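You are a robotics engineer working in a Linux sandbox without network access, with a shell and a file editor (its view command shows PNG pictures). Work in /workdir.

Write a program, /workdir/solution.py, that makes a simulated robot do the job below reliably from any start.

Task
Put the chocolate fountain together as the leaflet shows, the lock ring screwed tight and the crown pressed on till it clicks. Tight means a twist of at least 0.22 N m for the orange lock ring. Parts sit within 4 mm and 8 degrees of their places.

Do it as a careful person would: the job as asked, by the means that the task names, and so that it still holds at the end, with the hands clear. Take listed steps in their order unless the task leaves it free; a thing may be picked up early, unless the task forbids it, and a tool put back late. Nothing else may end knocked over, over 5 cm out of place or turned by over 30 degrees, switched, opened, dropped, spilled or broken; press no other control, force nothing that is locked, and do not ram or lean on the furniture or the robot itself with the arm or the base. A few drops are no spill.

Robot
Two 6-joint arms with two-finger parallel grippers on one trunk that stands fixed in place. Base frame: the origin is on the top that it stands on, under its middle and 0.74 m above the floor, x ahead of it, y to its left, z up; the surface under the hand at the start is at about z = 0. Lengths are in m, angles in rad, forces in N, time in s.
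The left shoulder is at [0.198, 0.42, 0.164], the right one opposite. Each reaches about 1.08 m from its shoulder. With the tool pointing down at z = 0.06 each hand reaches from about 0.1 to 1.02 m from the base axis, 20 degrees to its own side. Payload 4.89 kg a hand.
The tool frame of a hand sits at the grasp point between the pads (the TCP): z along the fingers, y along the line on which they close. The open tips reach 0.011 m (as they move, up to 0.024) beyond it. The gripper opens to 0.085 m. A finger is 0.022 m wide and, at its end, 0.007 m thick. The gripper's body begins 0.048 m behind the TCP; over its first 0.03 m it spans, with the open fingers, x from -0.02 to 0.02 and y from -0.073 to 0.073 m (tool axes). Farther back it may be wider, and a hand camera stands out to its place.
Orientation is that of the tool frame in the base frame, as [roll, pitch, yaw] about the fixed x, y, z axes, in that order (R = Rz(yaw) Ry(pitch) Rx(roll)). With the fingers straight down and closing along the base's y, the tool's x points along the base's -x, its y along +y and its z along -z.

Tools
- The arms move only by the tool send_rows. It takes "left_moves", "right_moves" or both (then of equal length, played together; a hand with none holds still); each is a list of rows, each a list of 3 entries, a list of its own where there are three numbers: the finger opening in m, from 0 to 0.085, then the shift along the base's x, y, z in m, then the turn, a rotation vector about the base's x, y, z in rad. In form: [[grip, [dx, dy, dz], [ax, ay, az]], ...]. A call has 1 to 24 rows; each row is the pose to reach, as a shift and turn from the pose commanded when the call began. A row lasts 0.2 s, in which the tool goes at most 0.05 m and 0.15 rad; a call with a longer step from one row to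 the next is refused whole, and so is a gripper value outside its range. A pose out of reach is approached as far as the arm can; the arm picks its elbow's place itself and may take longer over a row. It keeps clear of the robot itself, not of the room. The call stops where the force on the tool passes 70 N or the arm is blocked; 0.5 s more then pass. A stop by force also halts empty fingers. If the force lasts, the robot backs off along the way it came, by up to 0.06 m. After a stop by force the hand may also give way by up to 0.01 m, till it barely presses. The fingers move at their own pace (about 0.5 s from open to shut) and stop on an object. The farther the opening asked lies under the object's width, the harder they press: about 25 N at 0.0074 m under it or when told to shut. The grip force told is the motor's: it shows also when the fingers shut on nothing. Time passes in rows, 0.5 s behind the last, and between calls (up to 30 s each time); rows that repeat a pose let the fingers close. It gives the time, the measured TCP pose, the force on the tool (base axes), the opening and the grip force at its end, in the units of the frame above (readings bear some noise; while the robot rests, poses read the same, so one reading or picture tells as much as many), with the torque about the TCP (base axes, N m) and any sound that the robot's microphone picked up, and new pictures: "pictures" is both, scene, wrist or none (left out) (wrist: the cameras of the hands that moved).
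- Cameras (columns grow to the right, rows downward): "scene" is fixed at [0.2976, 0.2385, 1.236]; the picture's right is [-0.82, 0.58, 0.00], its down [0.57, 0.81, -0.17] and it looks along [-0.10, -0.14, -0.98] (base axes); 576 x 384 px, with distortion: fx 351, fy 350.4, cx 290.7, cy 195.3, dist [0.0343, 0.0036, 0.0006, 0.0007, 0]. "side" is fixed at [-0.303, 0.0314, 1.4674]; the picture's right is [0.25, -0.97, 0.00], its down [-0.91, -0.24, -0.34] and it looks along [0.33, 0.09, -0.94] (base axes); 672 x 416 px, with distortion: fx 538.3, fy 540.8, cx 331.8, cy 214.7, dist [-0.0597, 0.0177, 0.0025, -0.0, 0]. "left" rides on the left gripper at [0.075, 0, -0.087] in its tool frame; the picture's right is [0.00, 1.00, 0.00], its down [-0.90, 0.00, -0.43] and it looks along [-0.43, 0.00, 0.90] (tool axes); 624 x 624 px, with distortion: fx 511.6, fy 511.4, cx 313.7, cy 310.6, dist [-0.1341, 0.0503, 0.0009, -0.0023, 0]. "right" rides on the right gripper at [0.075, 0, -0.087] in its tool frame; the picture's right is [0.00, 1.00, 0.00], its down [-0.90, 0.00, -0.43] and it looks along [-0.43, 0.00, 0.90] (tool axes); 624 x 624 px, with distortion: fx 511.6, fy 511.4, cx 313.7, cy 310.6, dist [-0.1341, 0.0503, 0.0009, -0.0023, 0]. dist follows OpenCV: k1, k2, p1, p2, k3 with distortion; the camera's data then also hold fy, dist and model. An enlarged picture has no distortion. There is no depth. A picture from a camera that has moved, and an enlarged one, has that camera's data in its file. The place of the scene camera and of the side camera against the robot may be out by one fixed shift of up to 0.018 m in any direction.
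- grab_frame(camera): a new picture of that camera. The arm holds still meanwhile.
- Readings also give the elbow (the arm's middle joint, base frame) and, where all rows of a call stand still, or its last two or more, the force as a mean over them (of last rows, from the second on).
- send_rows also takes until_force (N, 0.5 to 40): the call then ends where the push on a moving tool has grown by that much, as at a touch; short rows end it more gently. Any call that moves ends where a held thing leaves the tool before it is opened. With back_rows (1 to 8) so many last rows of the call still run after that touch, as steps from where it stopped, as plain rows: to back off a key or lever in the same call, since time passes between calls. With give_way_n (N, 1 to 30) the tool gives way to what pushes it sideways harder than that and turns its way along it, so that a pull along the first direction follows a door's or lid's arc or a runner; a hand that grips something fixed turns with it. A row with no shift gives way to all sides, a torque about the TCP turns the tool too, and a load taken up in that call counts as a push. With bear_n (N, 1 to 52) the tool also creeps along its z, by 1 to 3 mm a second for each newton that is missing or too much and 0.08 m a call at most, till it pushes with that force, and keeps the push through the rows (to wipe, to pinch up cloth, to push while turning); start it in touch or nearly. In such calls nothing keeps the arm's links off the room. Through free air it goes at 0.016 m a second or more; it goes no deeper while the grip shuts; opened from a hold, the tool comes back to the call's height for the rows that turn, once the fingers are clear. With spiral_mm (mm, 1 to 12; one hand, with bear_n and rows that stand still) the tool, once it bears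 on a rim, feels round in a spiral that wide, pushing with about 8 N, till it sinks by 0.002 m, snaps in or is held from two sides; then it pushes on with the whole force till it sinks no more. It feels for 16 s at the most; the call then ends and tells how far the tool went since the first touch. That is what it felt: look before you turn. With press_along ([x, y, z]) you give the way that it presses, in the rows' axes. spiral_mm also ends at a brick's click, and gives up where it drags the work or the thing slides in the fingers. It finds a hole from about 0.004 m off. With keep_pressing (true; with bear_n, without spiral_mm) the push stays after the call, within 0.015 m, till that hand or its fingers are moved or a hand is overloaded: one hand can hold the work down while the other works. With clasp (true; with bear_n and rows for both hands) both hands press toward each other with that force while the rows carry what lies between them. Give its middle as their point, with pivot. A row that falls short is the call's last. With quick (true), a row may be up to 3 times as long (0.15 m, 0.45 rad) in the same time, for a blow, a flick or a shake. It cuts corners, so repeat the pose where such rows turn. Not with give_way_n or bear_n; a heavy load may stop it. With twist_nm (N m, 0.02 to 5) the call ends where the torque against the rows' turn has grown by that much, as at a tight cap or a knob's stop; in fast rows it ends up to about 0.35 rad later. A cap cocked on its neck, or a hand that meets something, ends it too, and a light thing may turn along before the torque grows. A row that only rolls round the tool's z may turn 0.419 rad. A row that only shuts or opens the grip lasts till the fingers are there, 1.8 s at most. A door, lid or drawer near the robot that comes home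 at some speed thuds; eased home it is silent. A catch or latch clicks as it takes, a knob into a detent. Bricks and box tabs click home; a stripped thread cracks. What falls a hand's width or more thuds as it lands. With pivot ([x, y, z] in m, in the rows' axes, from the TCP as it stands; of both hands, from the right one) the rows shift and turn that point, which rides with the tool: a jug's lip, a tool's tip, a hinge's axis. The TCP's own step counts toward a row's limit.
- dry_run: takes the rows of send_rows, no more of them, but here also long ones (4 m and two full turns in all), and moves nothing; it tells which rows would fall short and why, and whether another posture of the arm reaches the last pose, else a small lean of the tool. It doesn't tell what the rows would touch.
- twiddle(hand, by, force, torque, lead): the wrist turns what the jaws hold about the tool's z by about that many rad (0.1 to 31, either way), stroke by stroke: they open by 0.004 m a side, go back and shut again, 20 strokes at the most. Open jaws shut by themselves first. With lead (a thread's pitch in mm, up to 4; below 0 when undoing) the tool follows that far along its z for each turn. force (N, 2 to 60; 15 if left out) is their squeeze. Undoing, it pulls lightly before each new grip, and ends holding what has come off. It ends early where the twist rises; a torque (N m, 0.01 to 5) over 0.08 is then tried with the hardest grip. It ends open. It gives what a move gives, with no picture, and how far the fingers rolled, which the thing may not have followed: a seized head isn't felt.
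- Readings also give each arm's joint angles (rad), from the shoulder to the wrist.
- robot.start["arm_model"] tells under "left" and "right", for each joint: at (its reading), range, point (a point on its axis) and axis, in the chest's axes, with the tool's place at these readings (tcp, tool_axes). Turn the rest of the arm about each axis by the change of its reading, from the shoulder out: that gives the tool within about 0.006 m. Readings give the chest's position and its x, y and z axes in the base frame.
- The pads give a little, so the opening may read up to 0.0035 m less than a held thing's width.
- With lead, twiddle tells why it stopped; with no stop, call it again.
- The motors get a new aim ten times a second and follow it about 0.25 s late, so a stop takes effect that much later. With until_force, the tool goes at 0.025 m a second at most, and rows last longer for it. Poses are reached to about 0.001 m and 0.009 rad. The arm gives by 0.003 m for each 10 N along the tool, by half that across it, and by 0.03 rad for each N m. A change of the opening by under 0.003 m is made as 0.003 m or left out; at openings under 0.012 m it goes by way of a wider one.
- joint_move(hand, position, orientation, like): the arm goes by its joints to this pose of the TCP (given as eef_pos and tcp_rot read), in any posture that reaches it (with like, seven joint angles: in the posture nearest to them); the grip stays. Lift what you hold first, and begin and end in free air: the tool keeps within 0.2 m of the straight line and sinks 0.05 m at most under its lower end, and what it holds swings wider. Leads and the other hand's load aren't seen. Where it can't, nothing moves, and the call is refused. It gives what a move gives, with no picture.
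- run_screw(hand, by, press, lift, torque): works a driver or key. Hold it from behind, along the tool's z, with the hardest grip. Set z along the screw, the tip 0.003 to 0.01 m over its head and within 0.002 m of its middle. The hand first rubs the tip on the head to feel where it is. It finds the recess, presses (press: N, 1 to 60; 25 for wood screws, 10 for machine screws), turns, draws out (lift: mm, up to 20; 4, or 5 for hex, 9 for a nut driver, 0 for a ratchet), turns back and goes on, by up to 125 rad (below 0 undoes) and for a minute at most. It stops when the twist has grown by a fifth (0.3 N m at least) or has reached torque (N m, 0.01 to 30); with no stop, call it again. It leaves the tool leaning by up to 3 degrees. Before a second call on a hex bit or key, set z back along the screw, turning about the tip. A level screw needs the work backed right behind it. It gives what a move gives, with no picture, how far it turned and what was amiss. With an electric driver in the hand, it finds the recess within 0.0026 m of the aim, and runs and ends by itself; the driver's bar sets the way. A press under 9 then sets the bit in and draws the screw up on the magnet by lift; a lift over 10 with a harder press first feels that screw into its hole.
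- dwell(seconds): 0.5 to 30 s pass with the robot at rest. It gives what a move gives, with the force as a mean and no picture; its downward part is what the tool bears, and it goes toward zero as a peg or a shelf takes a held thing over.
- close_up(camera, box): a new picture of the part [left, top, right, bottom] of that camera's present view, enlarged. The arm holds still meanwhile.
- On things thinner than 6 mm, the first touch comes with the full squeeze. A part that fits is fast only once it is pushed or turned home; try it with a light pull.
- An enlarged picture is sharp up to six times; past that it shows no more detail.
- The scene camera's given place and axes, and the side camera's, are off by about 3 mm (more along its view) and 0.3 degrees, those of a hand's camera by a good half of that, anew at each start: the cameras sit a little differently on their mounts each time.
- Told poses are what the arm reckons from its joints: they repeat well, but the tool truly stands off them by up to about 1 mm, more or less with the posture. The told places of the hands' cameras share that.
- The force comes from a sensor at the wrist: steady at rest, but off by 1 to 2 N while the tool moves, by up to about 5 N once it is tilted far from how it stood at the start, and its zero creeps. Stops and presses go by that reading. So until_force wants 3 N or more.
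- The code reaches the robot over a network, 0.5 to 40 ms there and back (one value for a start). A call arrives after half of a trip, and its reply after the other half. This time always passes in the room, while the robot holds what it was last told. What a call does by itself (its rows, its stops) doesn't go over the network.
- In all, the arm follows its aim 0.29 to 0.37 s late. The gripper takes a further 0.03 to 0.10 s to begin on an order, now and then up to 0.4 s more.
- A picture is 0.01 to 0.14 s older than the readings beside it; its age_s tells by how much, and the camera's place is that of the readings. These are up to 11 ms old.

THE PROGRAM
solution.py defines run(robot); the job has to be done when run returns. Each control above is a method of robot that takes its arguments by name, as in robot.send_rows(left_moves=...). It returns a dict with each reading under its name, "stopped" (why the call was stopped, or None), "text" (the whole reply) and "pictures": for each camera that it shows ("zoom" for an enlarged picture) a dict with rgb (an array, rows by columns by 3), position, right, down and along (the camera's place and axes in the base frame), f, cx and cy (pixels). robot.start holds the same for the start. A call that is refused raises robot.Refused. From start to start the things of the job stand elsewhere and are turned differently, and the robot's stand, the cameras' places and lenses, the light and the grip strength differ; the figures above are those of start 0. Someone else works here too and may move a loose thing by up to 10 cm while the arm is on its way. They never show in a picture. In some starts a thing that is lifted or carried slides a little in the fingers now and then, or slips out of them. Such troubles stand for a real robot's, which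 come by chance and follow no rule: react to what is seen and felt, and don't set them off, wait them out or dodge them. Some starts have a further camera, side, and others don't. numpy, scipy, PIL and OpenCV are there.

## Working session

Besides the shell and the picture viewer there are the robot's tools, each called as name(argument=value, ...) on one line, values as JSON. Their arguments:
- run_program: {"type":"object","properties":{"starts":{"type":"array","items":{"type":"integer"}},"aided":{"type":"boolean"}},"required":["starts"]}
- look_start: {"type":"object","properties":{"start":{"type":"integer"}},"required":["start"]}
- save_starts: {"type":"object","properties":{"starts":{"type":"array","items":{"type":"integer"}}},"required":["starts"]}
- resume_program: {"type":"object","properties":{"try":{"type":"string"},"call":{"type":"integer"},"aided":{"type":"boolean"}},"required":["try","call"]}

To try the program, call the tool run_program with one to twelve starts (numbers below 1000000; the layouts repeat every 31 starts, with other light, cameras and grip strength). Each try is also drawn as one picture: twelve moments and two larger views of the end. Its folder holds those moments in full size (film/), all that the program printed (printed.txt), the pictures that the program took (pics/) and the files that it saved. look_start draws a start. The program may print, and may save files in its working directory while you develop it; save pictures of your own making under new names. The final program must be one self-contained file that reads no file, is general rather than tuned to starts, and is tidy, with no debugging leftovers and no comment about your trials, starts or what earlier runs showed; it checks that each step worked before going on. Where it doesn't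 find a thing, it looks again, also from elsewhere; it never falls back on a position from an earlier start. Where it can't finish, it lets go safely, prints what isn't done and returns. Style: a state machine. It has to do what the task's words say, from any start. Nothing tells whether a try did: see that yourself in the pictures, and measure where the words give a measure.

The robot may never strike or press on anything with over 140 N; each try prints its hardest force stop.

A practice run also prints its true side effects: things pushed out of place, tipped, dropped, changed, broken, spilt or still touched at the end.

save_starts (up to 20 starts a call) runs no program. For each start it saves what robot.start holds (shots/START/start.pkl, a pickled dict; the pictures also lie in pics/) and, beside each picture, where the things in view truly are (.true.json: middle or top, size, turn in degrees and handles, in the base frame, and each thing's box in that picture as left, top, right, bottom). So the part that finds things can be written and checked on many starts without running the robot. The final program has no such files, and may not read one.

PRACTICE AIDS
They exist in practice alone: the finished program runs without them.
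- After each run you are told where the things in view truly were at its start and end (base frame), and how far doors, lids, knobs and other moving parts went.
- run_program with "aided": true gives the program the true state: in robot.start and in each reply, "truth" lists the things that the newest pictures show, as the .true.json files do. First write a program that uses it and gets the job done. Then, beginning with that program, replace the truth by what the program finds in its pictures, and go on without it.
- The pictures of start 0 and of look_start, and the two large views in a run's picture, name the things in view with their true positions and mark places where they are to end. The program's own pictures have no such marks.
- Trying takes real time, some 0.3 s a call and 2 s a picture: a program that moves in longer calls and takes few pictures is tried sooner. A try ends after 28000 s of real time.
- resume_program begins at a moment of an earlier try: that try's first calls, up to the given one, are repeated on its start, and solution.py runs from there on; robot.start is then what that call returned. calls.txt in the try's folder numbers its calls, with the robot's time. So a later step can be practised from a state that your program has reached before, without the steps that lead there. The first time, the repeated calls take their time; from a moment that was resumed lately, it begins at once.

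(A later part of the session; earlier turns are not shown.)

```bash
cd /workdir; cat src/00_head.py src/10_parts.py
```

```text
"""Puts the chocolate fountain together as its leaflet shows.

The hand cameras find the parts and measure them by fitting their outlines. A model of both arms and of the
room chooses grips and paths. Force, sound and a further look check each step. The job itself is the state
machine `Assembly` at the end of this file. Lengths are in m and angles in rad, unless marked as mm.
"""
from collections import Counter
from contextlib import suppress
from copy import copy
from dataclasses import dataclass, field, replace
from functools import cached_property
from itertools import islice, zip_longest

import cv2
import numpy as np
from scipy.spatial.transform import Rotation, Slerp

MM = 0.001
UP = np.array([0.0, 0.0, 1.0])


# ---------------------------------------------------------------------------------------------------- geometry

def length(v):
    return np.linalg.norm(v, axis=-1)


def unit(v):
    return v / np.maximum(length(v), 1e-12)[..., None]


def dot(a, b):
    return np.sum(a * b, axis=-1)


def flat(v):
    """A point or a direction without its height."""
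    return np.array([v[0], v[1], 0.0])


def turn(rotvec):
    return Rotation.from_rotvec(rotvec).as_matrix()


def rotvec_of(matrix):
    return Rotation.from_matrix(matrix).as_rotvec()


def circle(count):
    """Unit vectors spread evenly round the z axis."""
    angle = 2 * np.pi * (np.arange(count) + 0.5) / count
    return np.stack([np.cos(angle), np.sin(angle), 0 * angle], axis=1)


def square(reach, pitch):
    """A level grid of points round the origin."""
    steps = np.arange(pitch / 2 - reach, reach, pitch)
    return np.array([(x, y, 0.0) for x in steps for y in steps])


def segment_distance(points, starts, ends):
    """Distances (..., points, segments) from points (..., points, 3) to segments (..., segments, 3)."""
    run = (ends - starts)[..., None, :, :]
    offset = points[..., :, None, :] - starts[..., None, :, :]
    share = np.clip(dot(offset, run) / (dot(run, run) + 1e-12), 0, 1)
    return length(offset - share[..., None] * run)


@dataclass(frozen=True, eq=False)
class Pose:
    """A place p with axes R (as columns)."""
    p: np.ndarray
    R: np.ndarray = field(default_factory=lambda: np.eye(3))

    @staticmethod
    def along(p, axis):
        """The pose at p whose z lies along the axis."""
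        hinge = np.cross(UP, axis)
        angle = np.arctan2(length(hinge), axis[2])
        return Pose(np.array(p, float), turn(angle * (unit(hinge) if length(hinge) > 1e-9 else np.eye(3)[0])))

    @property
    def axis(self):
        return self.R[:, 2]

    @property
    def lean(self):
        return float(np.arccos(np.clip(self.R[2, 2], -1, 1)))

    @property
    def stands(self):
        return self.lean < 0.7

    @property
    def lies(self):
        return 0.7 <= self.lean < 2.6

    def angle_to(self, other):
        return length(rotvec_of(other.R @ self.R.T))

    def outward(self, local):
        return self.p + np.asarray(local) @ self.R.T

    def inward(self, points):
        return (np.asarray(points) - self.p) @ self.R

    def carry(self, local):
        """Where a pose given in this one's axes is."""
        return Pose(self.outward(local.p), self.R @ local.R)

    def relate(self, other):
        """Another pose in this one's axes."""
        return Pose(self.inward(other.p), self.R.T @ other.R)

    @property
    def inverse(self):
        return Pose(-self.p @ self.R, self.R.T)

    def shifted(self, shift):
        return Pose(self.p + shift, self.R)

    def raised(self, height):
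        return self.shifted(height * UP)


ORIGIN = Pose(np.zeros(3))


def tool_axes(yaw, tilt=0.0):
    """Fingers down, the camera trailing behind the heading. A negative tilt brings it over the fingertips."""
    return turn(yaw * UP) @ turn([0.0, -tilt, 0.0]) @ np.diag([-1.0, 1.0, -1.0])


# --------------------------------------------------------------------------------------------------- the parts

class Solid:
    """A solid of revolution round z. Each profile is a closed, anticlockwise row of (radius, height) in m."""

    GRAIN = 0.2 * MM
    CREASE = np.cos(np.radians(24))
    MIDDLE = 0.45

    def __init__(self, profiles, ripple=0.0):
        """The ripple tells how far the real shape strays from a round one."""
        self.profiles, self.ripple = profiles, ripple
        self.corners = np.vstack(profiles)
        self.runs = np.vstack([np.roll(profile, -1, axis=0) - profile for profile in profiles])
        self.normals = unit(self.runs[:, ::-1] * [1, -1])
        runs_before = np.vstack([profile - np.roll(profile, 1, axis=0) for profile in profiles])
        self.normals_before = unit(runs_before[:, ::-1] * [1, -1])
        self.radius, self.height = self.corners.max(axis=0)
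        self.raster = np.zeros((int(self.height / self.GRAIN) + 4, int(self.radius / self.GRAIN) + 4), np.uint8)
        for profile in profiles:
            cv2.fillPoly(self.raster, [np.round(profile / self.GRAIN + [0, 1]).astype(np.int32)], 1)

    @property
    def slender(self):
        return self.height > 2 * self.radius

    @property
    def shallow(self):
        return self.height < self.radius

    def widest(self, low, high):
        """Its greatest radius between two heights."""
        rows = self.raster[max(int(low / self.GRAIN), 0):int(high / self.GRAIN) + 2]
        return np.flatnonzero(rows.any(axis=0)).max() * self.GRAIN

    @cached_property
    def steps(self):
        """Radii and heights of a few cylinders, standing on its foot, that cover it."""
        levels = np.array([0, 0.25, 0.45, 0.6, 1]) * self.height
        return list({self.widest(low, self.height): high for low, high in zip(levels, levels[1:])}.items())

    def middle(self, pose):
        """Where its centre of mass is, roughly."""
        return pose.outward(self.MIDDLE * self.height * UP)

    def _middle_height(self, dip):
        return ((self.corners - [0, self.MIDDLE * self.height]) @ [np.cos(dip), np.sin(dip)]).max()

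    @cached_property
    def dip(self):
        """How steeply its axis runs down toward its top when it lies on its side."""
        return min(np.radians(np.arange(-15, 15, 0.1)), key=self._middle_height)

    def tipped(self, heading, dip):
        """Its pose on the table with its middle over the origin, and its axis dipping toward the heading."""
        axis = np.cos(dip) * heading - np.sin(dip) * UP
        return Pose.along(self._middle_height(dip) * UP - self.MIDDLE * self.height * axis, axis)

    def lying(self, heading):
        return self.tipped(heading, self.dip)

    @property
    def upside_down(self):
        return Pose(self.height * UP, turn([0, np.pi, 0]))

    def settled(self, pose):
        """Where it comes to rest when it is let go on the table: a shallow solid rocks down onto its foot."""
        if not (pose.stands or self.shallow and pose.lean < STEEP):
            return pose
        return Pose(flat(pose.p) - self.radius * (1 - pose.axis[2]) * unit(flat(pose.axis)))

    def blocks(self, eye, points):
        """Does the solid lie between the eye and each of the points? All are in the solid's own axes."""
        middle = self.height / 2 * UP
        ball = np.hypot(self.radius, self.height / 2)
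        rays = unit(eye - points)
        nearest = dot(middle - points, rays)
        first = np.maximum(nearest - ball, 0.0)
        steps = np.minimum(first[:, None] + np.arange(0, 2 * ball, 0.8 * MM), length(eye - points)[:, None])
        x, y, z = (points[:, [i]] + steps * rays[:, [i]] for i in range(3))
        rows = np.clip(z / self.GRAIN + 1.5, 0, self.raster.shape[0] - 1).astype(int)
        columns = np.minimum(np.hypot(x, y) / self.GRAIN + 0.5, self.raster.shape[1] - 1).astype(int)
        return self.raster[rows, columns].any(axis=1)

    def _round_samples(self, eye, spots, count):
        """Points round the circles through (radius, height) spots: the spots' indices and the outward ways."""
        counts = (count * np.sqrt(spots[:, 0] / 0.02)).astype(int) // 2 * 2
        facing = turn(np.arctan2(eye[1], eye[0]) * UP)
        return np.repeat(np.arange(len(spots)), counts), np.vstack([circle(n) for n in counts]) @ facing.T

    @staticmethod
    def _in_space(pairs, outward):
        return pairs[:, :1] * outward + pairs[:, 1:] * UP

    def outline(self, eye, count):
        """Points and tangents of the edges that show from the eye, about count of them round a 20 mm circle."""
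        index, outward = self._round_samples(eye, self.corners, count)
        points = self._in_space(self.corners[index], outward)
        after, before = (self._in_space(normals[index], outward) for normals in (self.normals, self.normals_before))
        lit = [dot(normal, eye - points) > 0 for normal in (after, before)]
        shows = (lit[0] != lit[1]) | (lit[0] & (dot(after, before) < self.CREASE))
        creases = points[shows], np.cross(UP, outward[shows]), unit(after + before)[shows]

        counts = np.round(length(self.runs) * count / 0.126).astype(int) * (np.abs(self.normals[:, 0]) > 0.3)
        index = np.repeat(np.arange(len(counts)), counts)
        share = np.concatenate([(np.arange(n) + 0.5) / max(n, 1) for n in counts])
        spots = self.corners[index] + share[:, None] * self.runs[index]
        slope = self.normals[index, 1] / self.normals[index, 0]
        cosine = (spots[:, 0] - slope * (eye[2] - spots[:, 1])) / (length(eye[:2]) + 1e-9)
        grazed = np.tile(np.flatnonzero(np.abs(cosine) < 0.97), 2)
        angle = np.arctan2(eye[1], eye[0]) + np.arccos(cosine[grazed]) * np.repeat([1, -1], len(grazed) // 2)
        outward = np.stack([np.cos(angle), np.sin(angle), 0 * angle], axis=1)
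        limbs = [self._in_space(pairs, outward)
                 for pairs in (spots[grazed], unit(self.runs)[index[grazed]], self.normals[index[grazed]])]

        points, tangents, normals = (np.vstack(both) for both in zip(creases, limbs))
        free = ~self.blocks(eye, points + 0.5 * MM * normals)
        return points[free], tangents[free]

    def surface(self, eye):
        """Points on the faces that show from the eye."""
        counts = np.round(length(self.runs) / (5 * MM) + 0.15).astype(int)
        face = np.repeat(np.arange(len(counts)), counts)
        share = np.concatenate([(np.arange(n) + 0.5) / max(n, 1) for n in counts])
        spots = self.corners[face] + share[:, None] * self.runs[face]
        index, outward = self._round_samples(eye, spots, 14)
        points, normals = (self._in_space(pairs[index], outward) for pairs in (spots, self.normals[face]))
        facing = dot(normals, unit(eye - points)) > 0.35
        return points[facing][~self.blocks(eye, (points + 0.5 * MM * normals)[facing])]


class Screw(Solid):
    """A core with thin flights round it. Seen along the axis, they fill its outline; from the side, the core shows."""

    def __init__(self, envelope, core, flights):
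        """The flights run between two heights."""
        super().__init__([envelope])
        self.core, self.flights = Solid([core]), flights

    def outline(self, eye, count):
        """Where the flights make the outline ragged, it is given fewer points."""
        pieces = []
        for (points, tangents), filled in ((super().outline(eye, count), True), (self.core.outline(eye, count), False)):
            steepness = np.abs(unit(eye - points)[:, 2])
            ragged = (steepness < 0.75) & (np.searchsorted(self.flights, points[:, 2]) == 1)
            shows = ((steepness > 0.5) == filled) & (~ragged | (np.arange(len(points)) % 3 == 0))
            pieces.append((points[shows], tangents[shows]))
        return tuple(np.vstack(both) for both in zip(*pieces))

    def surface(self, eye):
        return self.core.surface(eye)


@dataclass(eq=False)
class Part:
    """A part of the fountain. Heights are counted from its own foot, except for seat."""
    name: str
    colour: str
    solid: Solid
    seat: float                 # the height of its foot above the table once it is fitted
    grip_width: float = 0.0
    grip_low: float = 0.0       # the fingertips go down to here
    mouth: float = 0.0          # the height of its foot above the table when it first meets the fountain

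    @property
    def floors(self):
        """The heights at which it can stand when loose."""
        return {AUGER: [BLOCK_FLOOR], COLUMN: [0.0, BLOCK_FLOOR]}.get(self, [0.0])

    @property
    def tumbles(self):
        """The poses at the origin in which a small part can come to rest after a fall, other than upright."""
        poses = [self.solid.lying(heading) for heading in circle(16)]
        return {RING: poses[:8], CROWN: poses + [self.solid.upside_down]}.get(self, [])


def make_part(name, colour, profile, *sizes, ripple=0.0):
    """A part from figures in mm."""
    return Part(name, colour, Solid([np.array(profile, float) * MM], ripple * MM), *(size * MM for size in sizes))


def tier_profile(bore, skirt, top):
    """A collar with a domed skirt round it."""
    collar, dome = bore + 4.7, top - 14
    curve = [(collar + (skirt - collar) * share, dome * (1 - share ** 2.7)) for share in np.linspace(1, 0, 9)]
    lining = [(r - 1.5, z - 1.5) for r, z in curve[-2:0:-1]] + [(skirt - 2, 0)]
    return curve + [(collar, top - 0.6), (collar - 0.6, top), (bore, top), (bore, top - 16.5)] + lining


BASE = make_part("base", "dark", [
    (0, 0), (74.8, 0), (71.8, 49.8), (20, 55), (20, 90.8), (18.9, 92), (17.3, 92), (16.4, 91), (16.4, 72), (5.4, 72),
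    (5.4, 58), (0, 58)], 0)
BASIN = make_part("basin", "steel", [
    (21, 0), (76, 0), (85, 31.1), (82.8, 31.1), (76.6, 6.2), (24, 2), (24, 22), (20.4, 22)], 55, 48, 8, 92)
RING = make_part("lock ring", "orange", [(20.4, 0), (26.5, 0), (26.5, 14), (20.4, 14)], 77, 53.7, 2.5, 92)
AUGER = Part("auger", "white", Screw(
    MM * np.array([(0, 0), (4, 0), (4, 25), (7.9, 33), (7.9, 122), (5, 129), (5, 150.5), (0, 150.5)]),
    MM * np.array([(0, 0), (4, 0), (4, 130), (5, 130), (5, 150.5), (0, 150.5)]),
    MM * np.array([25, 129])), *MM * np.array([58, 10, 133, 92]))
COLUMN = make_part("column", "steel", [
    (8.5, 0), (15.8, 0), (16, 20), (21, 20), (21, 48), (18, 51), (18, 80), (15, 83), (15, 108), (12, 111), (12, 132),
    (10.8, 132.3), (10, 142), (8.5, 142)], 72, 23.5, 112, 209)
LARGE_TIER = make_part("large tier", "steel", tier_profile(18.3, 65.8, 36), 103.3, 45.6, 24, 214)
MEDIUM_TIER = make_part("medium tier", "steel", tier_profile(15.3, 52.9, 33), 138, 39.6, 21, 214)
SMALL_TIER = make_part("small tier", "steel", tier_profile(12.3, 40.8, 30), 169, 33.6, 18, 214)
CROWN = make_part("crown", "purple", [
    (11, 0), (15.9, 0), (15.6, 11), (20.4, 24), (18.4, 24), (12.6, 12), (10.9, 8)], 204, 41.3, 3, 214, ripple=0.7)

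BLOCK_FLOOR = 6 * MM        # the floor of the drying block's holes
LEAFLET_ORDER = [BASE, BASIN, RING, AUGER, COLUMN, LARGE_TIER, MEDIUM_TIER, SMALL_TIER, CROWN]


def stacked(parts):
    """The fountain that parts make when they sit in their places."""
    solid = Solid([profile + [0, part.seat] for part in parts for profile in part.solid.profiles])
    return Part("fountain", parts[:2][-1].colour, solid, 0.0)
```

```bash
cd /workdir; cat src/60_grips.py src/70_measure.py
```

```text
# ---------------------------------------------------------------------------------------------- choosing grips

HOVER = 0.085               # a part is measured from this far above its grip
GAPS = (0.012, 0.006)       # the open fingers leave this much room on each side of a part; less where it is tight
ELBOW_ROOM = 0.17           # a part nearer to another than this may be in the hand's way
YAWS = np.arange(24) * np.pi / 12


@dataclass
class Grip:
    """A way to hold a part: the tool's pose in the part's own axes, free to be turned about the part's axis."""
    part: Part
    tool: Pose
    width: float
    cost: float = 0.0
    gap: float = GAPS[0]
    rest: Pose = ORIGIN         # how the part is put down

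    @staticmethod
    def standing(part, tilt):
        """The pads' lower corner goes as low as it may. The part's axis crosses the tips' edge near that corner."""
        axes, side, tip = tool_axes(0.0, tilt), np.copysign(1.0, tilt), fingertip(part.grip_width)
        inset = min(PAD_HALF_WIDTH, 2.5 * MM / max(abs(np.sin(tilt)), 0.01))
        corner, crossing = (axes @ [side * (PAD_HALF_WIDTH - along), 0, tip] for along in (0, inset))
        grip = Grip(part, Pose(np.array([-crossing[0], 0, part.grip_low - corner[2]]), axes), part.grip_width)
        grip.cost = 2 * (tilt - (0.1 if part.solid.slender else -0.15)) ** 2 + 80 * grip.hold.shortfall()
        return grip

    @staticmethod
    def lying(part, tilt, middle):
        """The pads go down to just above the table, and touch the part round the height middle of its axis."""
        width = 2 * part.solid.widest(middle - PAD_HALF_WIDTH, middle + PAD_HALF_WIDTH)
        axes, side = tool_axes(0.0, tilt), np.copysign(1.0, tilt)
        pad = (square(1, 0.05)[:, [0, 2, 1]] * [PAD_HALF_WIDTH, 0, 0.018] + (fingertip(width) - 0.018) * UP) @ axes.T
        depth = part.solid.lying(np.eye(3)[0]).outward(middle * UP)[2] - 2.5 * MM
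        across = side * (depth - (side * pad[:, 0]).max())
        touching = pad[np.abs(pad[:, 0] + across) < MM]
        tool = Pose(np.array([across, 0, middle - touching[:, 2].mean()]), axes)
        return Grip(part, tool, width, cost=(abs(tilt) - 0.9) ** 2)

    @staticmethod
    def overturned(tilt):
        """The pads take an upside-down crown by its collar, to lay it on its side."""
        collar = Grip.standing(replace(CROWN, grip_width=0.0316, grip_low=0.0135), tilt)
        return Grip(CROWN, CROWN.solid.upside_down.relate(collar.tool), collar.width, (tilt + 0.9) ** 2).laying()

    def laying(self):
        """The same grip, for putting the part down on its side."""
        rests = [self.part.solid.lying(side * np.eye(3)[0]) for side in (-1, 1)]
        return replace(self, rest=min(rests, key=lambda rest: rest.carry(self.tool).axis[2]))

    @property
    def hold(self):
        return Hold(self.part, self.tool.inverse, self.rest)

    @property
    def opening(self):
        return min(self.width + 2 * self.gap, FULL_OPENING)

    def tool_poses(self, place):
        """The tool poses of this grip on the part at a place. The fingers close level and come from above."""
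        if not place.lies:
            return [Pose(place.p, turn(yaw * place.axis) @ place.R).carry(self.tool) for yaw in YAWS]
        across = unit(np.cross(UP, place.axis))
        poses = [Pose(place.p, np.column_stack([np.cross(y, place.axis), y, place.axis])).carry(self.tool)
                 for y in (across, -across)]
        return [pose for pose in poses if pose.axis[2] < 0]


def grips_for(part, place):
    """The grips that lead on from a place: an overturned crown is laid on its side, all else is held upright."""
    if place.stands:
        return [Grip.standing(part, tilt) for tilt in np.radians([-42, -37, -28, -18, -9, 0, 9, 20, 30, 38])]
    if not place.lies:
        return [Grip.overturned(tilt) for tilt in np.radians([-60, -55, 42, 47])]
    if not part.solid.slender:
        return [Grip.standing(part, tilt) for tilt in np.radians([-52, -45, 38, 45])]
    return [Grip.lying(part, tilt, middle) for tilt in np.radians([-80, -70, -60, -52, 38, 45, 52, 60])
            for middle in ([0.073] if part is COLUMN else [0.145, 0.105])]


def grips_to_shift(part):
    """The grips with which a lying part is laid down elsewhere."""
    middles = part.solid.height * np.array([0.25, 0.5, 0.7] if part.solid.slender else [0.7])
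    return [Grip.lying(part, tilt, middle).laying()
            for tilt in np.radians([-110, -90, -70, 70, 90, 110]) for middle in middles]


def straight_up(height):
    return np.outer([0, 0.5, 1], height * UP)


@dataclass
class Plan:
    """Which arm takes a part with which grip, and where it takes it."""
    arm: Arm
    grip: Grip
    tool: Pose                  # the tool's pose when it takes the part
    put: Pose                   # and when it puts it down
    spot: np.ndarray = None     # a place on the table, if the part can't go to the fountain in one move


class Chooser:
    """Finds the plan that brings a part to the fountain with the most room to spare."""

    def __init__(self, shop, part):
        self.shop, self.part = shop, part

    @staticmethod
    def cramp(planner, poses, shifts):
        """For each tool pose a cost for the lack of room at these shifts from it; infinite if it won't do."""
        spare = np.min([planner.clearance_of([pose.shifted(shift) for pose in poses]) for shift in shifts], axis=0)
        return np.where(spare > 0, np.clip(1 - spare / 0.025, 0, 1) ** 2, np.inf)

    def clutter(self, grip, poses, place):
        """A cost for bringing the hand low over things that are none of the fountain's parts."""
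        hand = hand_spheres(grip.opening)
        centres = np.array([pose.outward(hand[:, :3]) for pose in poses])
        strange = ~self.shop.table.at(self.shop.table.bare, centres)
        for part, pose in {**self.shop.places, self.part: place}.items():
            foot, top = flat(pose.p), flat(pose.outward(part.solid.height * UP))
            strange &= segment_distance(centres * [1, 1, 0], foot[None], top[None])[..., 0] > part.solid.radius + 0.015
        return (strange * np.clip(0.11 - centres[..., 2] + hand[:, 3], 0, None)).sum(axis=1) * 8

    def lift(self, place):
        """The shifts that lift the part: out of a hole, off the fountain, or from under the basin or the mast."""
        part, fountain = self.part, self.shop.places[BASE].p
        height = max(HOVER, part.mouth + 0.02 - place.p[2]) if self.shop.on_fountain(place) else HOVER
        first = 0.035 * (place.axis if place.stands else UP)
        if place.p[2] < 0.04 and not (place.stands and part.solid.slender):
            spine = place.outward(np.linspace(0, part.solid.height, 12)[:, None] * UP)
            outward = min((flat(point - fountain) for point in spine), key=length)
            first = first + unit(outward) * max(BASIN.solid.radius + part.solid.radius + 0.012 - length(outward), 0.0)
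        away = flat(place.p) - [min(place.p[0], 0.05), 0, 0]
        aside = flat(first) + unit(away) * max(part.solid.radius + 0.055 - length(away), 0.0)
        return [first, 0.04 * UP + aside, height * UP + aside]

    def take_costs(self, arm, grip, place):
        """Tool poses that take the part from a place, and their costs."""
        poses = grip.tool_poses(place)
        handled = [self.part, BASE] if self.shop.on_fountain(place) else [self.part]
        empty, loaded = (self.shop.planner(arm, handled, hold, opening, other_parked=True)
                         for hold, opening in ((None, grip.opening), (grip.hold, grip.width)))
        cramp = np.maximum(self.cramp(empty, poses, straight_up(HOVER)),
                           self.cramp(loaded, poses, self.lift(place)[1:]))
        return poses, cramp + self.clutter(grip, poses, place)

    def put_costs(self, arm, hold, spot=None):
        """Tool poses that put the part on the fountain, or on a spot of the table, and their costs."""
        part = self.part
        foot = spot if spot is not None else self.shop.places[BASE].p + (part.seat + hold.shortfall()) * UP
        poses = [hold.tool_for(foot, yaw) for yaw in YAWS]
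        rise = max(part.mouth + 0.02 - foot[2], HOVER) if spot is None else HOVER
        shop, handled = (self.shop.foreseen(part, done=True), [BASE]) if spot is None else (self.shop, [part])
        planner = shop.planner(arm, handled, hold, part.grip_width + 2 * GAPS[0], other_parked=True)
        return poses, self.cramp(planner, poses, straight_up(rise))

    def takings(self, place, grips=None):
        """(arm, grip, tool poses, costs) for each grip with which an arm can take the part from a place."""
        takings = []
        for arm in self.shop.arms:
            for wide in grips or grips_for(self.part, place):
                for grip in (wide, replace(wide, gap=GAPS[1], cost=wide.cost + 0.5)):
                    poses, costs = self.take_costs(arm, grip, place)
                    if np.isfinite(costs).any():
                        takings.append((arm, grip, poses, costs))
                        break
        return takings

    def options(self, takings, spot, from_here):
        """Plans for all ways on to the fountain or to a spot, the best first."""
        options = []
        for arm, grip, takes, take_costs in takings:
            puts, put_costs = self.put_costs(arm, grip.hold, spot)
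            before, after = (np.nan_to_num(arm.kinematics.solve_poses(poses)) for poses in (takes, puts))
            costs = take_costs[:, None] + put_costs + 0.06 * np.abs(before[:, None] - after).sum(axis=2)
            costs += 0.03 * np.abs(before - arm.joints).sum(axis=1)[:, None] + grip.cost + 0.2 * (not arm.calibrated)
            barred = self.shop.planner(arm, [self.part]).barred
            costs[barred(before[:, None], after) | from_here & barred(arm.joints, after)] = np.inf
            if spot is None:
                traps = self.shop.foreseen(self.part, done=True).planner(arm).barred(after, self.shop.berths[arm])
                costs[:, traps] = np.inf
            options += [(row.min(), Plan(arm, grip, take, puts[row.argmin()], spot))
                        for take, row in zip(takes, costs) if row.min() < np.inf]
        return [plan for _, plan in sorted(options, key=lambda option: option[0])]

    def plans(self, takings, spot=None, from_here=True):
        """Good plans for which the arm has a way from the part to the goal, and from where it is to the part."""
        options = self.options(takings, spot, from_here)
        for plan in options[:4] + options[4::max(len(options) // 8, 1)]:
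            arm, grip = plan.arm, plan.grip
            rise = HOVER if spot is not None else self.part.mouth + 0.02 - plan.put.carry(grip.hold.pose).p[2]
            lift = self.lift(plan.tool.carry(grip.hold.pose))[-1]
            over_part, lifted, over_goal = arm.kinematics.solve_poses(
                [plan.tool.raised(HOVER), plan.tool.shifted(lift), plan.put.raised(rise)])
            there = self.shop.planner(arm, opening=grip.opening, other_parked=True)
            onward = self.shop.planner(arm, [self.part], grip.hold, grip.width, other_parked=True)
            if onward.route(lifted, over_goal) is not None and (
                    not from_here or there.route(arm.joints, over_part) is not None):
                yield plan

    def free_spots(self, radius):
        """Bare places on the table with more than this radius of room, the most central first."""
        table = self.shop.table
        spots = table.points[::5, ::5][table.work_area[::5, ::5] > 0.5]
        spots = spots[table.at(table.bare, spots[:, None] + (radius + 0.015) * square(1, 0.4)).all(axis=1)]
        posts = self.shop.posts([self.part])
        room = (length(spots[:, None, :2] - posts[:, :2]) - posts[:, 2]).min(axis=1) - radius
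        order = np.argsort(length(spots - [0.35, 0.05, 0]) - 2 * np.minimum(room, 0.08))
        return spots[order][room[order] > 0.025]

    def ready(self, place):
        """Can the part go to the fountain from a place as it rests there? All but the auger have to stand."""
        return place.stands or self.part is AUGER

    def direct(self):
        """A plan that takes the part straight to the fountain, or None."""
        place = self.shop.places[self.part]
        for _ in self.shop.berthings() if self.ready(place) else ():
            for plan in self.plans(self.takings(place)):
                return plan
        return None

    def goes_on_from(self, place):
        """Can the part be brought to the fountain from a place, or at least be stood up if it lies there?"""
        return any(self.plans(self.takings(place), None if self.ready(place) else flat(place.p), from_here=False))

    def will_be_at_hand(self):
        """Will the part go straight to the fountain from where it is, once its turn has come?"""
        place, later = self.shop.places[self.part], Chooser(self.shop.foreseen(self.part), self.part)
        return self.ready(place) and any(later.goes_on_from(place) for _ in self.shop.berthings())

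    def to_spot(self, grips, spots):
        """A plan that takes the part with one of the grips to a spot from where it can go on at its turn, or None."""
        later = Chooser(self.shop.foreseen(self.part), self.part)
        for _ in self.shop.berthings():
            takings = self.takings(self.shop.places[self.part], grips)
            for spot in spots[:20] if takings else ():
                for plan in islice(self.plans(takings, spot), 1):
                    if later.goes_on_from(plan.put.carry(plan.grip.hold.pose)):
                        return plan
        return None

    def by_way_of_spot(self):
        """A plan that stands the part on a better spot, or else shifts it there as it lies; or None."""
        part, place = self.part, self.shop.places[self.part]
        plan = None if part is AUGER else self.to_spot(grips_for(part, place), self.free_spots(part.solid.radius))
        if plan is None and place.lies:
            plan = self.to_spot(grips_to_shift(part), self.free_spots(max(part.solid.radius, part.solid.height / 2)))
        return plan

    def making_room(self):
        """A plan that takes one of the part's neighbours farther away, the nearest if it can; or None."""
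        places = self.shop.places
        middle = flat(self.part.solid.middle(places[self.part]))
        gaps = {part: length(flat(pose.p) - middle) - part.solid.radius for part, pose in places.items()}
        for part in sorted(gaps, key=gaps.get):
            if part not in (BASE, AUGER, self.part) and gaps[part] < ELBOW_ROOM:
                chooser = Chooser(self.shop, part)
                spots = chooser.free_spots(part.solid.radius)
                far = length(spots - middle) - part.solid.radius > ELBOW_ROOM + 0.02
                plan = chooser.to_spot(grips_for(part, places[part]), spots[far])
                if plan:
                    return plan
        return None


def next_plan(shop):
    """The plan for the part whose turn it is. Before the fountain grows, parts that it would cut off are moved."""
    for part in LEAFLET_ORDER[2:] if shop.fitted == [BASE] else ():
        chooser = Chooser(shop, part)
        if part in shop.places and not chooser.will_be_at_hand():
            plan = chooser.by_way_of_spot()
            if plan:
                return plan
    chooser = Chooser(shop, LEAFLET_ORDER[len(shop.fitted)])
    plan = chooser.direct() or chooser.by_way_of_spot() or chooser.making_room()
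    if plan is None:
        del shop.places[chooser.part]
        shop.bumps.clear()
        for arm in shop.arms:
            arm.shunned.clear()
        raise Setback("no arm can bring it to the fountain from where it was seen")
    return plan


# --------------------------------------------------------------------------------------- measuring from close by

def views_all_round(shop, arm, middle, least_distance):
    """Up to four views of a point, from near and far, with the hand turned differently for each."""
    poses = [arm.gazing(middle, least_distance + more, yaw, slant)
             for yaw in YAWS for more, slant in ((0.0, 0.35), (0.09, 0.2), (0.04, 0.65))]
    usable = np.flatnonzero(shop.visible_shares(arm, poses, middle + 0.04 * circle(8), np.ones(8)) > 0.7)
    usable = usable[np.argsort(arm.kinematics.solve_poses(poses)[usable, 5])]
    for count, sector in enumerate(np.array_split(usable, 4)):
        ranks = np.abs(np.arange(len(sector)) - len(sector) / 2) + len(sector) * (sector % 3 != count % 2)
        path = next(filter(None, (shop.path(arm, poses[i]) for i in sector[np.argsort(ranks)][:3])), None)
        if path:
            arm.move(path)
            yield shop.look(arm)


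def calibrate(shop, arm):
    """Find how the camera truly sits on its hand, from views of the fountain with the hand turned all round.

    The unknown errors are those of the fountain's place, of the camera's place and of the camera's axes.
    """
    height, place = stacked(shop.fitted).solid.height, shop.places[BASE]
    middle = place.p + max(height - 0.06, 0.07) * UP
    expected = np.array([10, 10, 0.7, 1.5, 1.5, 1.5, 3, 3, 3]) * MM
    sightings = [(view.camera, match_fountain(shop, view, shop.fitted, 3 * MM * np.eye(3)))
                 for view in views_all_round(shop, arm, middle, 0.19 + height - middle[2])]
    good = [(camera, match) for camera, match in sightings if match.merit > FOUND]
    if 2 * len(good) < len(sightings):
        if shop.fitted == [BASE]:
            del shop.places[BASE]
        raise Setback(f"the {arm.name} camera does not see the fountain")
    effects, misses = [np.diag(0.4 * MM / expected)], [np.zeros(9)]
    for camera, match in good:
        effects.append(np.hstack([np.eye(3), -camera.R, np.cross(middle - camera.p, camera.R.T).T]))
        misses.append(match.pose.p - flat(place.p))
    errors = np.linalg.lstsq(np.vstack(effects), np.concatenate(misses), rcond=None)[0]
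    shop.places[BASE] = Pose(flat(place.p + errors[:3]))
    arm.mount = arm.mount.carry(Pose(errors[3:6], turn(errors[6:])))
    arm.calibrated = True


def measure_hold(arm):
    """Match the part in the hand in the last picture. It may have slid along the pads and turned between them."""
    part, pose, view = arm.hold.part, arm.held_pose, arm.view(arm.unshaded())
    x, y, z = arm.pose.R.T
    sideways = np.cross(y, pose.axis)
    colour = "any" if part is COLUMN else part.colour       # in the air, the column's sides mirror the table
    by_its_rim = part is CROWN              # then it can also rock from side to side
    pivot = part.solid.height if by_its_rim else pose.inward(arm.pose.outward(0.01 * UP))[2]
    shifts, turns = np.array([x, z, 0.15 * y]) * MM, np.array([0.015 * y, (0.1 if by_its_rim else 0.003) * sideways])

    def swung(pose, axis, most):
        hinge = pose.outward(pivot * UP)
        angles = np.arange(0, most, 1.2 * MM / max(part.solid.radius, part.solid.height))
        spins = [turn(angle * axis) for angle in np.r_[angles, -angles[1:]]]
        return [Pose(hinge + spin @ (pose.p - hinge), spin @ pose.R) for spin in spins]

    poses = swung(pose, sideways, 0.22) if by_its_rim else [pose]
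    match = view.locate(part.solid, colour, poses, 0.4 * shifts, 0.4 * turns, pivot, reach=0.7 * MM)
    start = match.pose if by_its_rim else pose
    for slide in (0.0, 0.01, 0.02) if part is COLUMN else (0.0,):
        poses = swung(start.raised(-slide), y, 0.4 if slide else 0.3)
        moved = view.locate(part.solid, colour, poses, 3 * shifts, 3 * turns, pivot, reach=0.01)
        if moved.edges > 0.5:
            match = match.unless(moved, 0.06 if moved.doubt < 0.8 * MM else 0.25)
        if match.edges > 0.7:
            break
    return match


def match_fountain(shop, view, parts, shifts):
    """Match the fountain that these parts make. If it turns out to stand elsewhere, that is a setback."""
    fountain, place = stacked(parts), shop.places[BASE]
    match = view.locate(fountain.solid, fountain.colour, [place], shifts)
    if match.edges < 0.55:
        elsewhere = view.locate(fountain.solid, fountain.colour, [place], shifts, reach=0.11)
        if elsewhere.edges > match.edges + 0.2 and elsewhere.merit > FOUND:
            match = elsewhere
    if match.edges > 0.5 and length(flat(match.pose.p - place.p)) > 0.012:
        shop.places[BASE] = Pose(flat(match.pose.p))
        raise Setback("the fountain has moved")
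    return match


def sight_fountain(shop, view, parts):
    """Update the fountain's place from a view. Tells whether it showed well enough for that."""
    match = match_fountain(shop, view, parts, np.diag([2, 2, 0.3]) * MM)
    clear = match.edges > 0.55 and match.doubt < 0.8 * MM
    if clear:
        shop.places[BASE] = Pose(flat(match.pose.p))
    return clear


def measure_fitted(shop, view, part):
    """Match a part that is expected on the fountain: in its seat, leaning there, or hanging somewhere above it."""
    if not sight_fountain(shop, view, shop.fitted + [part]):
        sight_fountain(shop, view, shop.fitted)
    seat = shop.places[BASE].raised(part.seat)
    freedom = np.diag([0.4, 0.4, 2]) * MM, 0.015 * np.eye(3)[:2]
    rises = np.arange(0, part.mouth - part.seat + 0.004, 1.5 * MM)
    guesses = [[seat.raised(rise) for rise in some] for some in np.array_split(rises, 6)]
    for least, most in ((0.0, 0.12), (0.12, 0.19)) if part is AUGER else ():
        guesses.append([Pose.along(seat.p, UP + slope) for slope in square(0.2, 0.01) if least <= length(slope) < most])
    matches = [view.fit(part.solid, part.colour, seat.raised(rise), *freedom) for rise in (0, 0.003, 0.006)]
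    matches += [view.locate(part.solid, part.colour, poses, *freedom, reach=1.5 * MM) for poses in guesses]
    return max(matches, key=merit_of)


def side_views(shop, arm, part):
    """Slanting views of the part's seat, from up to three sides in turn."""
    middle = shop.places[BASE].p + (part.seat + 0.6 * part.solid.height) * UP
    points = np.vstack([middle + part.solid.radius * circle(8) + rise * part.solid.height * UP for rise in (-0.4, 0.4)])
    poses = [arm.gazing(middle, distance, yaw, slant)
             for yaw in YAWS for distance, slant in ((0.26, 0.8), (0.28, 0.55))]
    merits = shop.visible_shares(arm, poses, points, np.ones(len(points)))
    merits = np.where(merits > 0.5, merits + [0.5 * pose.axis[2] - 0.15 * arm.way_to(pose) for pose in poses], -np.inf)
    for _ in range(3):
        view = shop.look_from_best([(merit, arm, pose) for merit, pose in zip(merits, poses) if merit > -np.inf])
        if view is None:
            raise Setback(f"the {arm.name} camera does not get round the fountain")
        yield view
        merits -= [length(pose.p - arm.pose.p) < 0.1 for pose in poses]
```

```bash
cd /workdir; cat src/80_assembly.py
```

```text
# ------------------------------------------------------------------------------------------- the state machine

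THREAD_START = 0.083        # the lock ring's foot rests here before it is screwed down
THREAD_PITCH_MM = 3.0
TIGHT = 0.35                # N m, well over the twist that the task asks for
HOME_PUSH = 35              # N, more than any push fit takes


class Assembly:
    """The job. Each state is a method that does one step, checks it and returns the next state.

    The main round, once for each part after the survey, and followed by finish:
        choose -> approach -> reach -> grasp -> carry -> align -> insert -> inspect -> choose
    A part that has to be stood up or handed over:     grasp -> set_down -> choose
    A column that has met the auger in vain:           carry -> set_down -> choose -> inspect (the auger)
    The lock ring:                                     inspect -> tighten (or loosen) -> inspect
    A crown that has not clicked:                      inspect -> press -> inspect
    A setback in any state:                            recover -> carry, set_down, inspect, search or choose
    Too many setbacks:                                 give_up
    """

    SETBACKS = 12           # so many are put up with for each part; having to set it down counts as one

    def __init__(self, robot):
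        self.robot = robot
        self.shop = Workplace(robot)
        self.part, self.arm, self.plan = BASIN, self.shop.arms[0], None
        self.setbacks, self.jams = Counter(), Counter()
        self.last_seen = None               # the pose in which the part was seen or held last
        self.secured = None                 # how the lock ring or the crown has been made fast, once it has
        self.auger_lean = None              # how far the auger's top stands off the axis, till the column meets it

    def run(self):
        state = self.survey
        while state is not None:
            state = self.attempt(state)
            if state is not None and self.setbacks[self.part] > self.SETBACKS:
                state = self.give_up()

    def attempt(self, state):
        """Whatever goes wrong counts as a setback, so that the program never ends with a part in the air."""
        try:
            return state()
        except Exception as setback:
            self.note(setback)
            return self.recover

    def note(self, setback):
        print(f"{self.part.name}: {setback}")
        self.setbacks[self.part] += 1

    @property
    def clicked(self):
        """Has the crown clicked? From then on it is not to be lifted, for the column would come with it."""
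        return self.part is CROWN and any("snap" in arm.sounds for arm in self.shop.arms)

    # Finding and taking a part

    def survey(self):
        """Look over the whole table for the leaflet and for all parts whose places are not known."""
        self.shop.park_both()
        Search(self.shop).run(self.shop.table.work_area, least=4)
        return self.choose

    def choose(self):
        """Pick the next part, the arm and the grip."""
        shop = self.shop
        if len(shop.fitted) == len(LEAFLET_ORDER):
            return self.finish
        self.part = LEAFLET_ORDER[len(shop.fitted)]
        if self.part not in shop.places or BASE not in shop.places:
            return self.survey
        if self.part is COLUMN and self.auger_lean is None and not shop.on_fountain(shop.places[COLUMN]):
            self.part, self.last_seen = shop.fitted.pop(), shop.places[BASE]
            return self.inspect
        for arm in shop.arms:
            arm.sounds = ""
        self.plan = next_plan(shop)
        self.part = self.plan.grip.part
        self.take_over(self.plan.arm)
        return self.approach

    def take_over(self, arm):
        """Make this arm the working one, with the other out of its way."""
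        self.shop.park(self.shop.other(arm))
        self.arm = arm
        if not arm.calibrated:
            calibrate(self.shop, arm)

    def approach(self):
        """Go over the part and measure where it is now."""
        self.arm.grip = self.plan.grip.opening
        self.shop.travel(self.arm, [self.plan.tool.raised(HOVER)])
        self.measure_part(tolerance=0.014)
        return self.reach

    def measure_part(self, tolerance):
        """Look at the part below the hand and aim the grip anew."""
        shop, part, plan = self.shop, self.part, self.plan
        before = self.last_seen = shop.places.pop(part)
        view = shop.look(self.arm)
        match = measure_fitted(shop, view, part) if shop.on_fountain(before) else view.locate_resting(part, before)
        if not match.confirms:
            raise Setback("it is not where it was")
        shop.places[part] = match.pose
        aim = plan.tool
        plan.tool = min(plan.grip.tool_poses(match.pose), key=aim.angle_to)
        if length(plan.tool.p - aim.p) > tolerance:
            raise Setback("it has moved")

    def reach(self):
        """Lower the open fingers round the part, and see that it is still there."""
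        arm, plan = self.arm, self.plan
        arm.move([plan.tool.raised(0.06), plan.tool.raised(0.032)], 0.5)
        if arm.feel(plan.tool, 0.025, 5):
            self.shop.note_bump(arm)
            raise Setback("the fingers met something on their way down")
        self.measure_part(tolerance=0.004)
        return self.grasp

    def grasp(self):
        """Shut the fingers, see by their opening that they hold the part, and lift it."""
        shop, arm, part, plan = self.shop, self.arm, self.part, self.plan
        arm.set_grip(0.0)
        if abs(arm.opening - plan.grip.width) > min(0.004, 0.15 * plan.grip.width):
            raise Setback(f"the fingers shut to {arm.opening / MM:.0f} mm")
        place = self.last_seen = shop.places.pop(part)
        shop.bumps.clear()
        meant = plan.grip.hold.pose
        missed = arm.pose.inward(plan.tool.outward(meant.p)) - meant.p
        arm.hold = replace(plan.grip.hold, pose=meant.shifted([1, 0, 1] * missed))
        way_up = [arm.pose.shifted(shift) for shift in Chooser(shop, part).lift(place)]
        arm.move(way_up[:1], 0.2)
        arm.move(way_up[1:], 0.5)
        return self.carry if plan.spot is None else self.set_down

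    def check_hold(self):
        """See that the part is still in the hand and, unless the fingers hide it, how it sits there."""
        arm = self.arm
        if not arm.grips(self.plan.grip.width):
            raise Setback("it is not in the hand")
        match = measure_hold(arm)
        if match.edges > 0.4:
            arm.hold.pose = arm.pose.relate(match.pose)

    def let_go(self, top):
        """Open the fingers and rise till they are clear above a height."""
        arm = self.arm
        arm.set_grip(self.plan.grip.opening)
        arm.hold = None
        arm.rise(max(0.06, top + 0.05 - arm.pose.p[2]), 0.4)

    def resting_spot(self):
        """Where the held part can be left: where it stood, or else on a free spot."""
        origin, spots = self.last_seen, Chooser(self.shop, self.part).free_spots(self.part.solid.radius)
        stood_well = origin.stands and abs(origin.p[2] - self.part.floors[0]) < 0.003
        return origin.p if stood_well or not len(spots) else spots[0]

    def set_down(self):
        """Put the part on a free spot, to take it anew from there."""
        shop, arm, part, spot = self.shop, self.arm, self.part, self.plan.spot
        poses, costs = Chooser(shop, part).put_costs(arm, arm.hold, spot)
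        planned = np.array([pose.angle_to(self.plan.put) < 0.13 for pose in poses])
        shop.travel(arm, [pose.raised(HOVER) for pose in arm.handiest(poses, costs - 2 * planned)])
        shop.look(arm)
        self.check_hold()
        high, near, down = (arm.hold.tool_for(spot + height * UP, arm.yaw) for height in (0.04, 0.008, -0.003))
        arm.move([high], 0.4)
        if not arm.feel(near, 0.02, 5):
            arm.feel(down, 0.006, 3)
        shop.places[part] = Pose(flat(arm.held_pose.p)) if arm.held_pose.stands else arm.held_pose
        self.let_go(part.solid.height)
        self.setbacks[part] += 1
        return self.choose

    # Fitting it

    def carry(self):
        """Bring the part over the fountain, to where the camera sees most of the fountain past it."""
        shop, arm, part = self.shop, self.arm, self.part
        if part is COLUMN and self.auger_lean is None:
            self.plan.spot = self.resting_spot()
            return self.set_down
        poses, costs = Chooser(shop, part).put_costs(arm, arm.hold)
        rise = part.mouth + 0.02 - part.seat - arm.hold.shortfall()
        solid, place = stacked(shop.fitted).solid, shop.places[BASE]
        for pose in arm.handiest(poses, costs)[:8]:
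            above = pose.raised(rise)
            points = place.outward(solid.outline(place.inward(above.carry(arm.mount).p), 16)[0])
            ahead = np.cross(pose.R[:, 1], UP)
            stands = [above.shifted(way * ahead + side * pose.R[:, 1] + lift * UP)
                      for way in np.arange(-0.1, 0.125, 0.01) for side in (0, -0.04, 0.04) for lift in (0, 0.03)]
            shares = shop.visible_shares(arm, stands, points, np.exp((points[:, 2] - solid.height) / 0.04))
            merits = shares + (shares > 0) - [2 * length(stand.p - above.p) for stand in stands]
            path = shop.path(arm, stands[merits.argmax()])
            if path:
                arm.move(path)
                return self.align
        raise Setback("there is no way to the fountain")

    def align(self):
        """Measure both the part in the hand and the fountain in one picture, so that its errors cancel."""
        view = self.shop.look(self.arm)
        self.check_hold()
        sight_fountain(self.shop, view, self.shop.fitted)
        return self.insert

    def insert(self):
        """Lower the part along the fountain's axis till it sits."""
        shop, arm, part = self.shop, self.arm, self.part
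        yaw, axis = arm.yaw, shop.places[BASE].p
        seat = (THREAD_START if part is RING else part.seat) + arm.hold.shortfall()
        entry = axis
        if part is COLUMN:
            entry, self.auger_lean = axis + self.auger_lean, None

        def at(height, over):
            return arm.hold.tool_for(over + height * UP, yaw)

        arm.move([at(max(arm.held_pose.p[2], part.mouth + 0.012), entry), at(part.mouth + 0.008, entry)], 0.3)
        way = [at(part.mouth - 0.012, entry), at(part.mouth - 0.04, axis)] if part is COLUMN else []
        stuck = any(arm.feel(pose, 0.02, 5) for pose in way + [at(seat + 0.005, axis)])
        slack = {RING: 0.004, CROWN: 0.006}.get(part, 0.009)
        on_rim = slack < arm.held_pose.p[2] - seat < (0.04 if part is COLUMN else np.inf)
        if stuck and on_rim and self.jams[part] and not self.clicked:
            arm.stand(3, bear_n=8, spiral_mm=4, press_along=[0, 0, -1])
            axis = flat(arm.held_pose.p)
            stuck = arm.held_pose.p[2] > seat + 0.006 and arm.feel(at(seat + 0.005, axis), 0.02, 5)
        for depth, force in ((0.004, 12), (0.011, 20)) if part is CROWN else ((0.0012, 4),):
            if not stuck and not self.clicked:
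                arm.feel(at(seat - depth, axis), 0.006, force)
        short = arm.held_pose.p[2] - seat
        if short > slack and not self.clicked:
            self.jams[part] += 1
            if self.jams[part] % 2 == 0 and part is not AUGER:
                self.plan.spot = self.resting_spot()        # the next attempt begins with a new grip
            raise Setback(f"it stuck {short / MM:.0f} mm above its seat")
        self.secured = "clicked home" if self.clicked else None
        self.last_seen = arm.held_pose
        self.let_go(max(part.mouth, seat + part.solid.height))
        return self.inspect

    def upright_over_fountain(self, height, opening):
        """Bring a hand that points straight down over the fountain: the one with more room to turn there."""
        shop = self.shop
        poses = [Pose(shop.places[BASE].p + height * UP, tool_axes(yaw)) for yaw in YAWS]
        offers = []
        for rank, _ in enumerate(shop.berthings()):
            for arm in shop.arms:
                planner = shop.planner(arm, [BASE], opening=opening, other_parked=True)
                joints = arm.kinematics.solve_poses(poses)
                room = np.where(planner.barred(arm.joints, joints), -1.0, planner.clearance(joints))
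                merit = np.clip(room, -0.03, 0.01).mean() + 0.002 * (arm is self.arm) - 0.0005 * rank
                goals = [poses[i].raised(0.06) for i in np.argsort(np.abs(joints[:, 5])) if room[i] > 0]
                offers.append((merit, arm, goals, dict(shop.berths)))
        _, arm, goals, shop.berths = max(offers, key=lambda offer: offer[0])
        self.take_over(arm)
        arm.grip = opening
        shop.travel(arm, goals)

    def spin_ring(self, way, torque):
        """Reach round the lock ring and run it down its thread (way 1) or up (way -1), till it resists."""
        shop = self.shop
        grip = Grip.standing(RING, 0.0)
        self.upright_over_fountain(THREAD_START + grip.tool.p[2], grip.opening)
        arm = self.arm
        ring = measure_fitted(shop, shop.look(arm), RING)
        if not ring.confirms:
            raise Setback("it is not on the neck")
        tool = Pose(shop.places[BASE].p + (ring.pose.p[2] + grip.tool.p[2]) * UP, tool_axes(arm.yaw))
        arm.move([tool.raised(0.02)], 0.4)
        if arm.feel(tool, 0.02, 6):
            raise Setback("the fingers do not get down round it")
        arm.reply = self.robot.twiddle(hand=arm.name, by=20 * way, force=15, torque=torque, lead=THREAD_PITCH_MM * way)

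    def twist_ring(self):
        """Turn the ring on in small steps, bearing down so that the base stays put. Tells the twist that it holds."""
        arm = self.arm
        idle, twists = arm.read("moment")[2], [0.0]
        for opening in (RING.grip_width - 0.004, 0.0):
            arm.set_grip(opening)
            for _ in range(12):
                arm.send([Pose(arm.pose.p, turn(-0.02 * UP) @ arm.pose.R)], bear_n=8)
                twists.append(arm.read("moment")[2] - idle)
                if min(twists[-3:]) >= TIGHT:
                    return min(twists[-3:])
        return min(twists[-3:])

    def tighten(self):
        """Run the lock ring down, lightly at the first attempt, and twist it tight."""
        self.spin_ring(1, TIGHT if self.jams["thread"] else 0.06)
        twist = self.twist_ring()
        self.let_go(RING.mouth)
        if twist < TIGHT:
            self.jams["thread"] += 1
            raise Setback(f"it holds a twist of only {twist:.2f} N m")
        self.secured = f"screwed tight with {twist:.2f} N m"
        return self.inspect

    def loosen(self):
        """Back off a ring that has gone tight above its seat, to start it anew."""
        self.note("it is tight above its seat")
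        self.spin_ring(-1, 2.5 * TIGHT)
        self.let_go(RING.mouth)
        self.secured = None
        return self.inspect

    def press(self):
        """Push the crown with the fingertips on its rim, till it clicks or is felt to be home already."""
        opening = 2 * (CROWN.solid.radius - 4.5 * MM)
        height = CROWN.seat + CROWN.solid.height + fingertip(opening)
        self.upright_over_fountain(height, opening)
        arm = self.arm
        sight_fountain(self.shop, self.shop.look(arm), LEAFLET_ORDER)
        tool = Pose(self.shop.places[BASE].p + height * UP, tool_axes(arm.yaw))
        arm.move([tool.raised(0.015)], 0.3)
        home = any(arm.feel(tool.raised(-depth), 0.008, HOME_PUSH) or self.clicked for depth in (0.004, 0.02))
        arm.move([tool.raised(0.06)], 0.4)
        if not home:
            raise Setback("it was not under the fingertips")
        self.secured = "clicked home" if self.clicked else f"pushed home with {HOME_PUSH} N"
        return self.inspect

    def inspect(self):
        """See from the side whether the part sits in its place."""
        shop, part = self.shop, self.part
        astray = None
        for view in side_views(shop, self.arm, part):
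            match = measure_fitted(shop, view, part)
            if not match.confirms:
                continue
            rise = match.pose.p[2] - part.seat
            if part is RING and not self.secured and match.pose.p[2] < THREAD_START + 0.003:
                return self.tighten
            if part is CROWN and not self.secured and match.pose.lean < 0.2:
                return self.press
            if abs(rise) < 0.0035 and match.pose.lean < (0.125 if part is AUGER else 0.08):
                print(f"{part.name}: {self.secured or 'fitted'}, {rise / MM:+.1f} mm from its seat, "
                      f"leaning by {np.degrees(match.pose.lean):.1f} degrees")
                if part is AUGER:
                    self.auger_lean = flat(match.pose.axis) * part.solid.height
                shop.fitted.append(part)
                self.secured = self.last_seen = None
                return self.choose
            astray = match.pose
        if astray is None:
            self.note("it is not on the fountain")
            return self.search
        if part is RING and self.secured:
            return self.loosen
        if self.clicked:
            raise Setback("it has clicked, but does not look home")
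        shop.places[part], self.secured = astray, None
        raise Setback("it does not sit in its place")

    # Setbacks and endings

    def search(self):
        """Look for a part that is missing, first round where it was last."""
        table = self.shop.table
        near = length(table.points - flat(self.last_seen.p)) < 0.14 + self.part.solid.radius
        Search(self.shop).run(near + 0.02 * table.work_area, least=1)
        return self.choose

    def recover(self):
        """Get the hand clear after a setback, and pick the job up again."""
        shop, arm, part = self.shop, self.arm, self.part
        if arm.hold is not None and arm.grips(self.plan.grip.width) and not self.clicked:
            arm.rise(max(part.mouth + 0.02 - arm.held_pose.p[2], 0.01), 0.3)
            return self.carry if self.plan.spot is None else self.set_down
        if arm.hold is not None:
            self.last_seen, arm.hold = arm.held_pose, None
            shop.fallen.add(part)
        if self.plan is not None:
            arm.set_grip(max(arm.grip, self.plan.grip.opening))
        if arm.pose.p[2] < 0.3:
            arm.rise(HOVER, 0.4)
        if self.setbacks[part] % 3 == 0:
            shop.park_both()                # an arm may be in the way of what keeps failing
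        if part in shop.places or BASE not in shop.places or self.last_seen is None:
            return self.choose
        return self.inspect if length(flat(self.last_seen.p - shop.places[BASE].p)) < 0.11 else self.search

    def finish(self):
        """Look at the whole fountain once more, and get the hands clear."""
        shop = self.shop
        whole = any(sight_fountain(shop, view, shop.fitted) for view in side_views(shop, self.arm, MEDIUM_TIER))
        shop.park_both()
        print("The fountain is put together." if whole else "All parts are on, but the last look does not confirm it.")

    def give_up(self):
        """Put down what is held, get the hands clear, and tell what is not done."""
        for step in (self.recover, self.put_back, self.put_down_here, self.shop.park_both):
            self.attempt(step)
        left = [part.name for part in LEAFLET_ORDER if part not in self.shop.fitted]
        print("Not done: " + (", ".join(left) or "the last look at the fountain"))

    def put_back(self):
        """Set a held part down out of the way."""
        if self.arm.hold is not None:
            self.plan.spot = self.resting_spot()
            self.set_down()

    def put_down_here(self):
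        """Lower a part that is still held till it touches, and let go."""
        arm = self.arm
        if arm.hold is not None:
            arm.feel(arm.pose.raised(-arm.held_pose.p[2]), 0.02, 4)
            self.let_go(arm.held_pose.p[2] + self.part.solid.height)


def run(robot):
    Assembly(robot).run()
```

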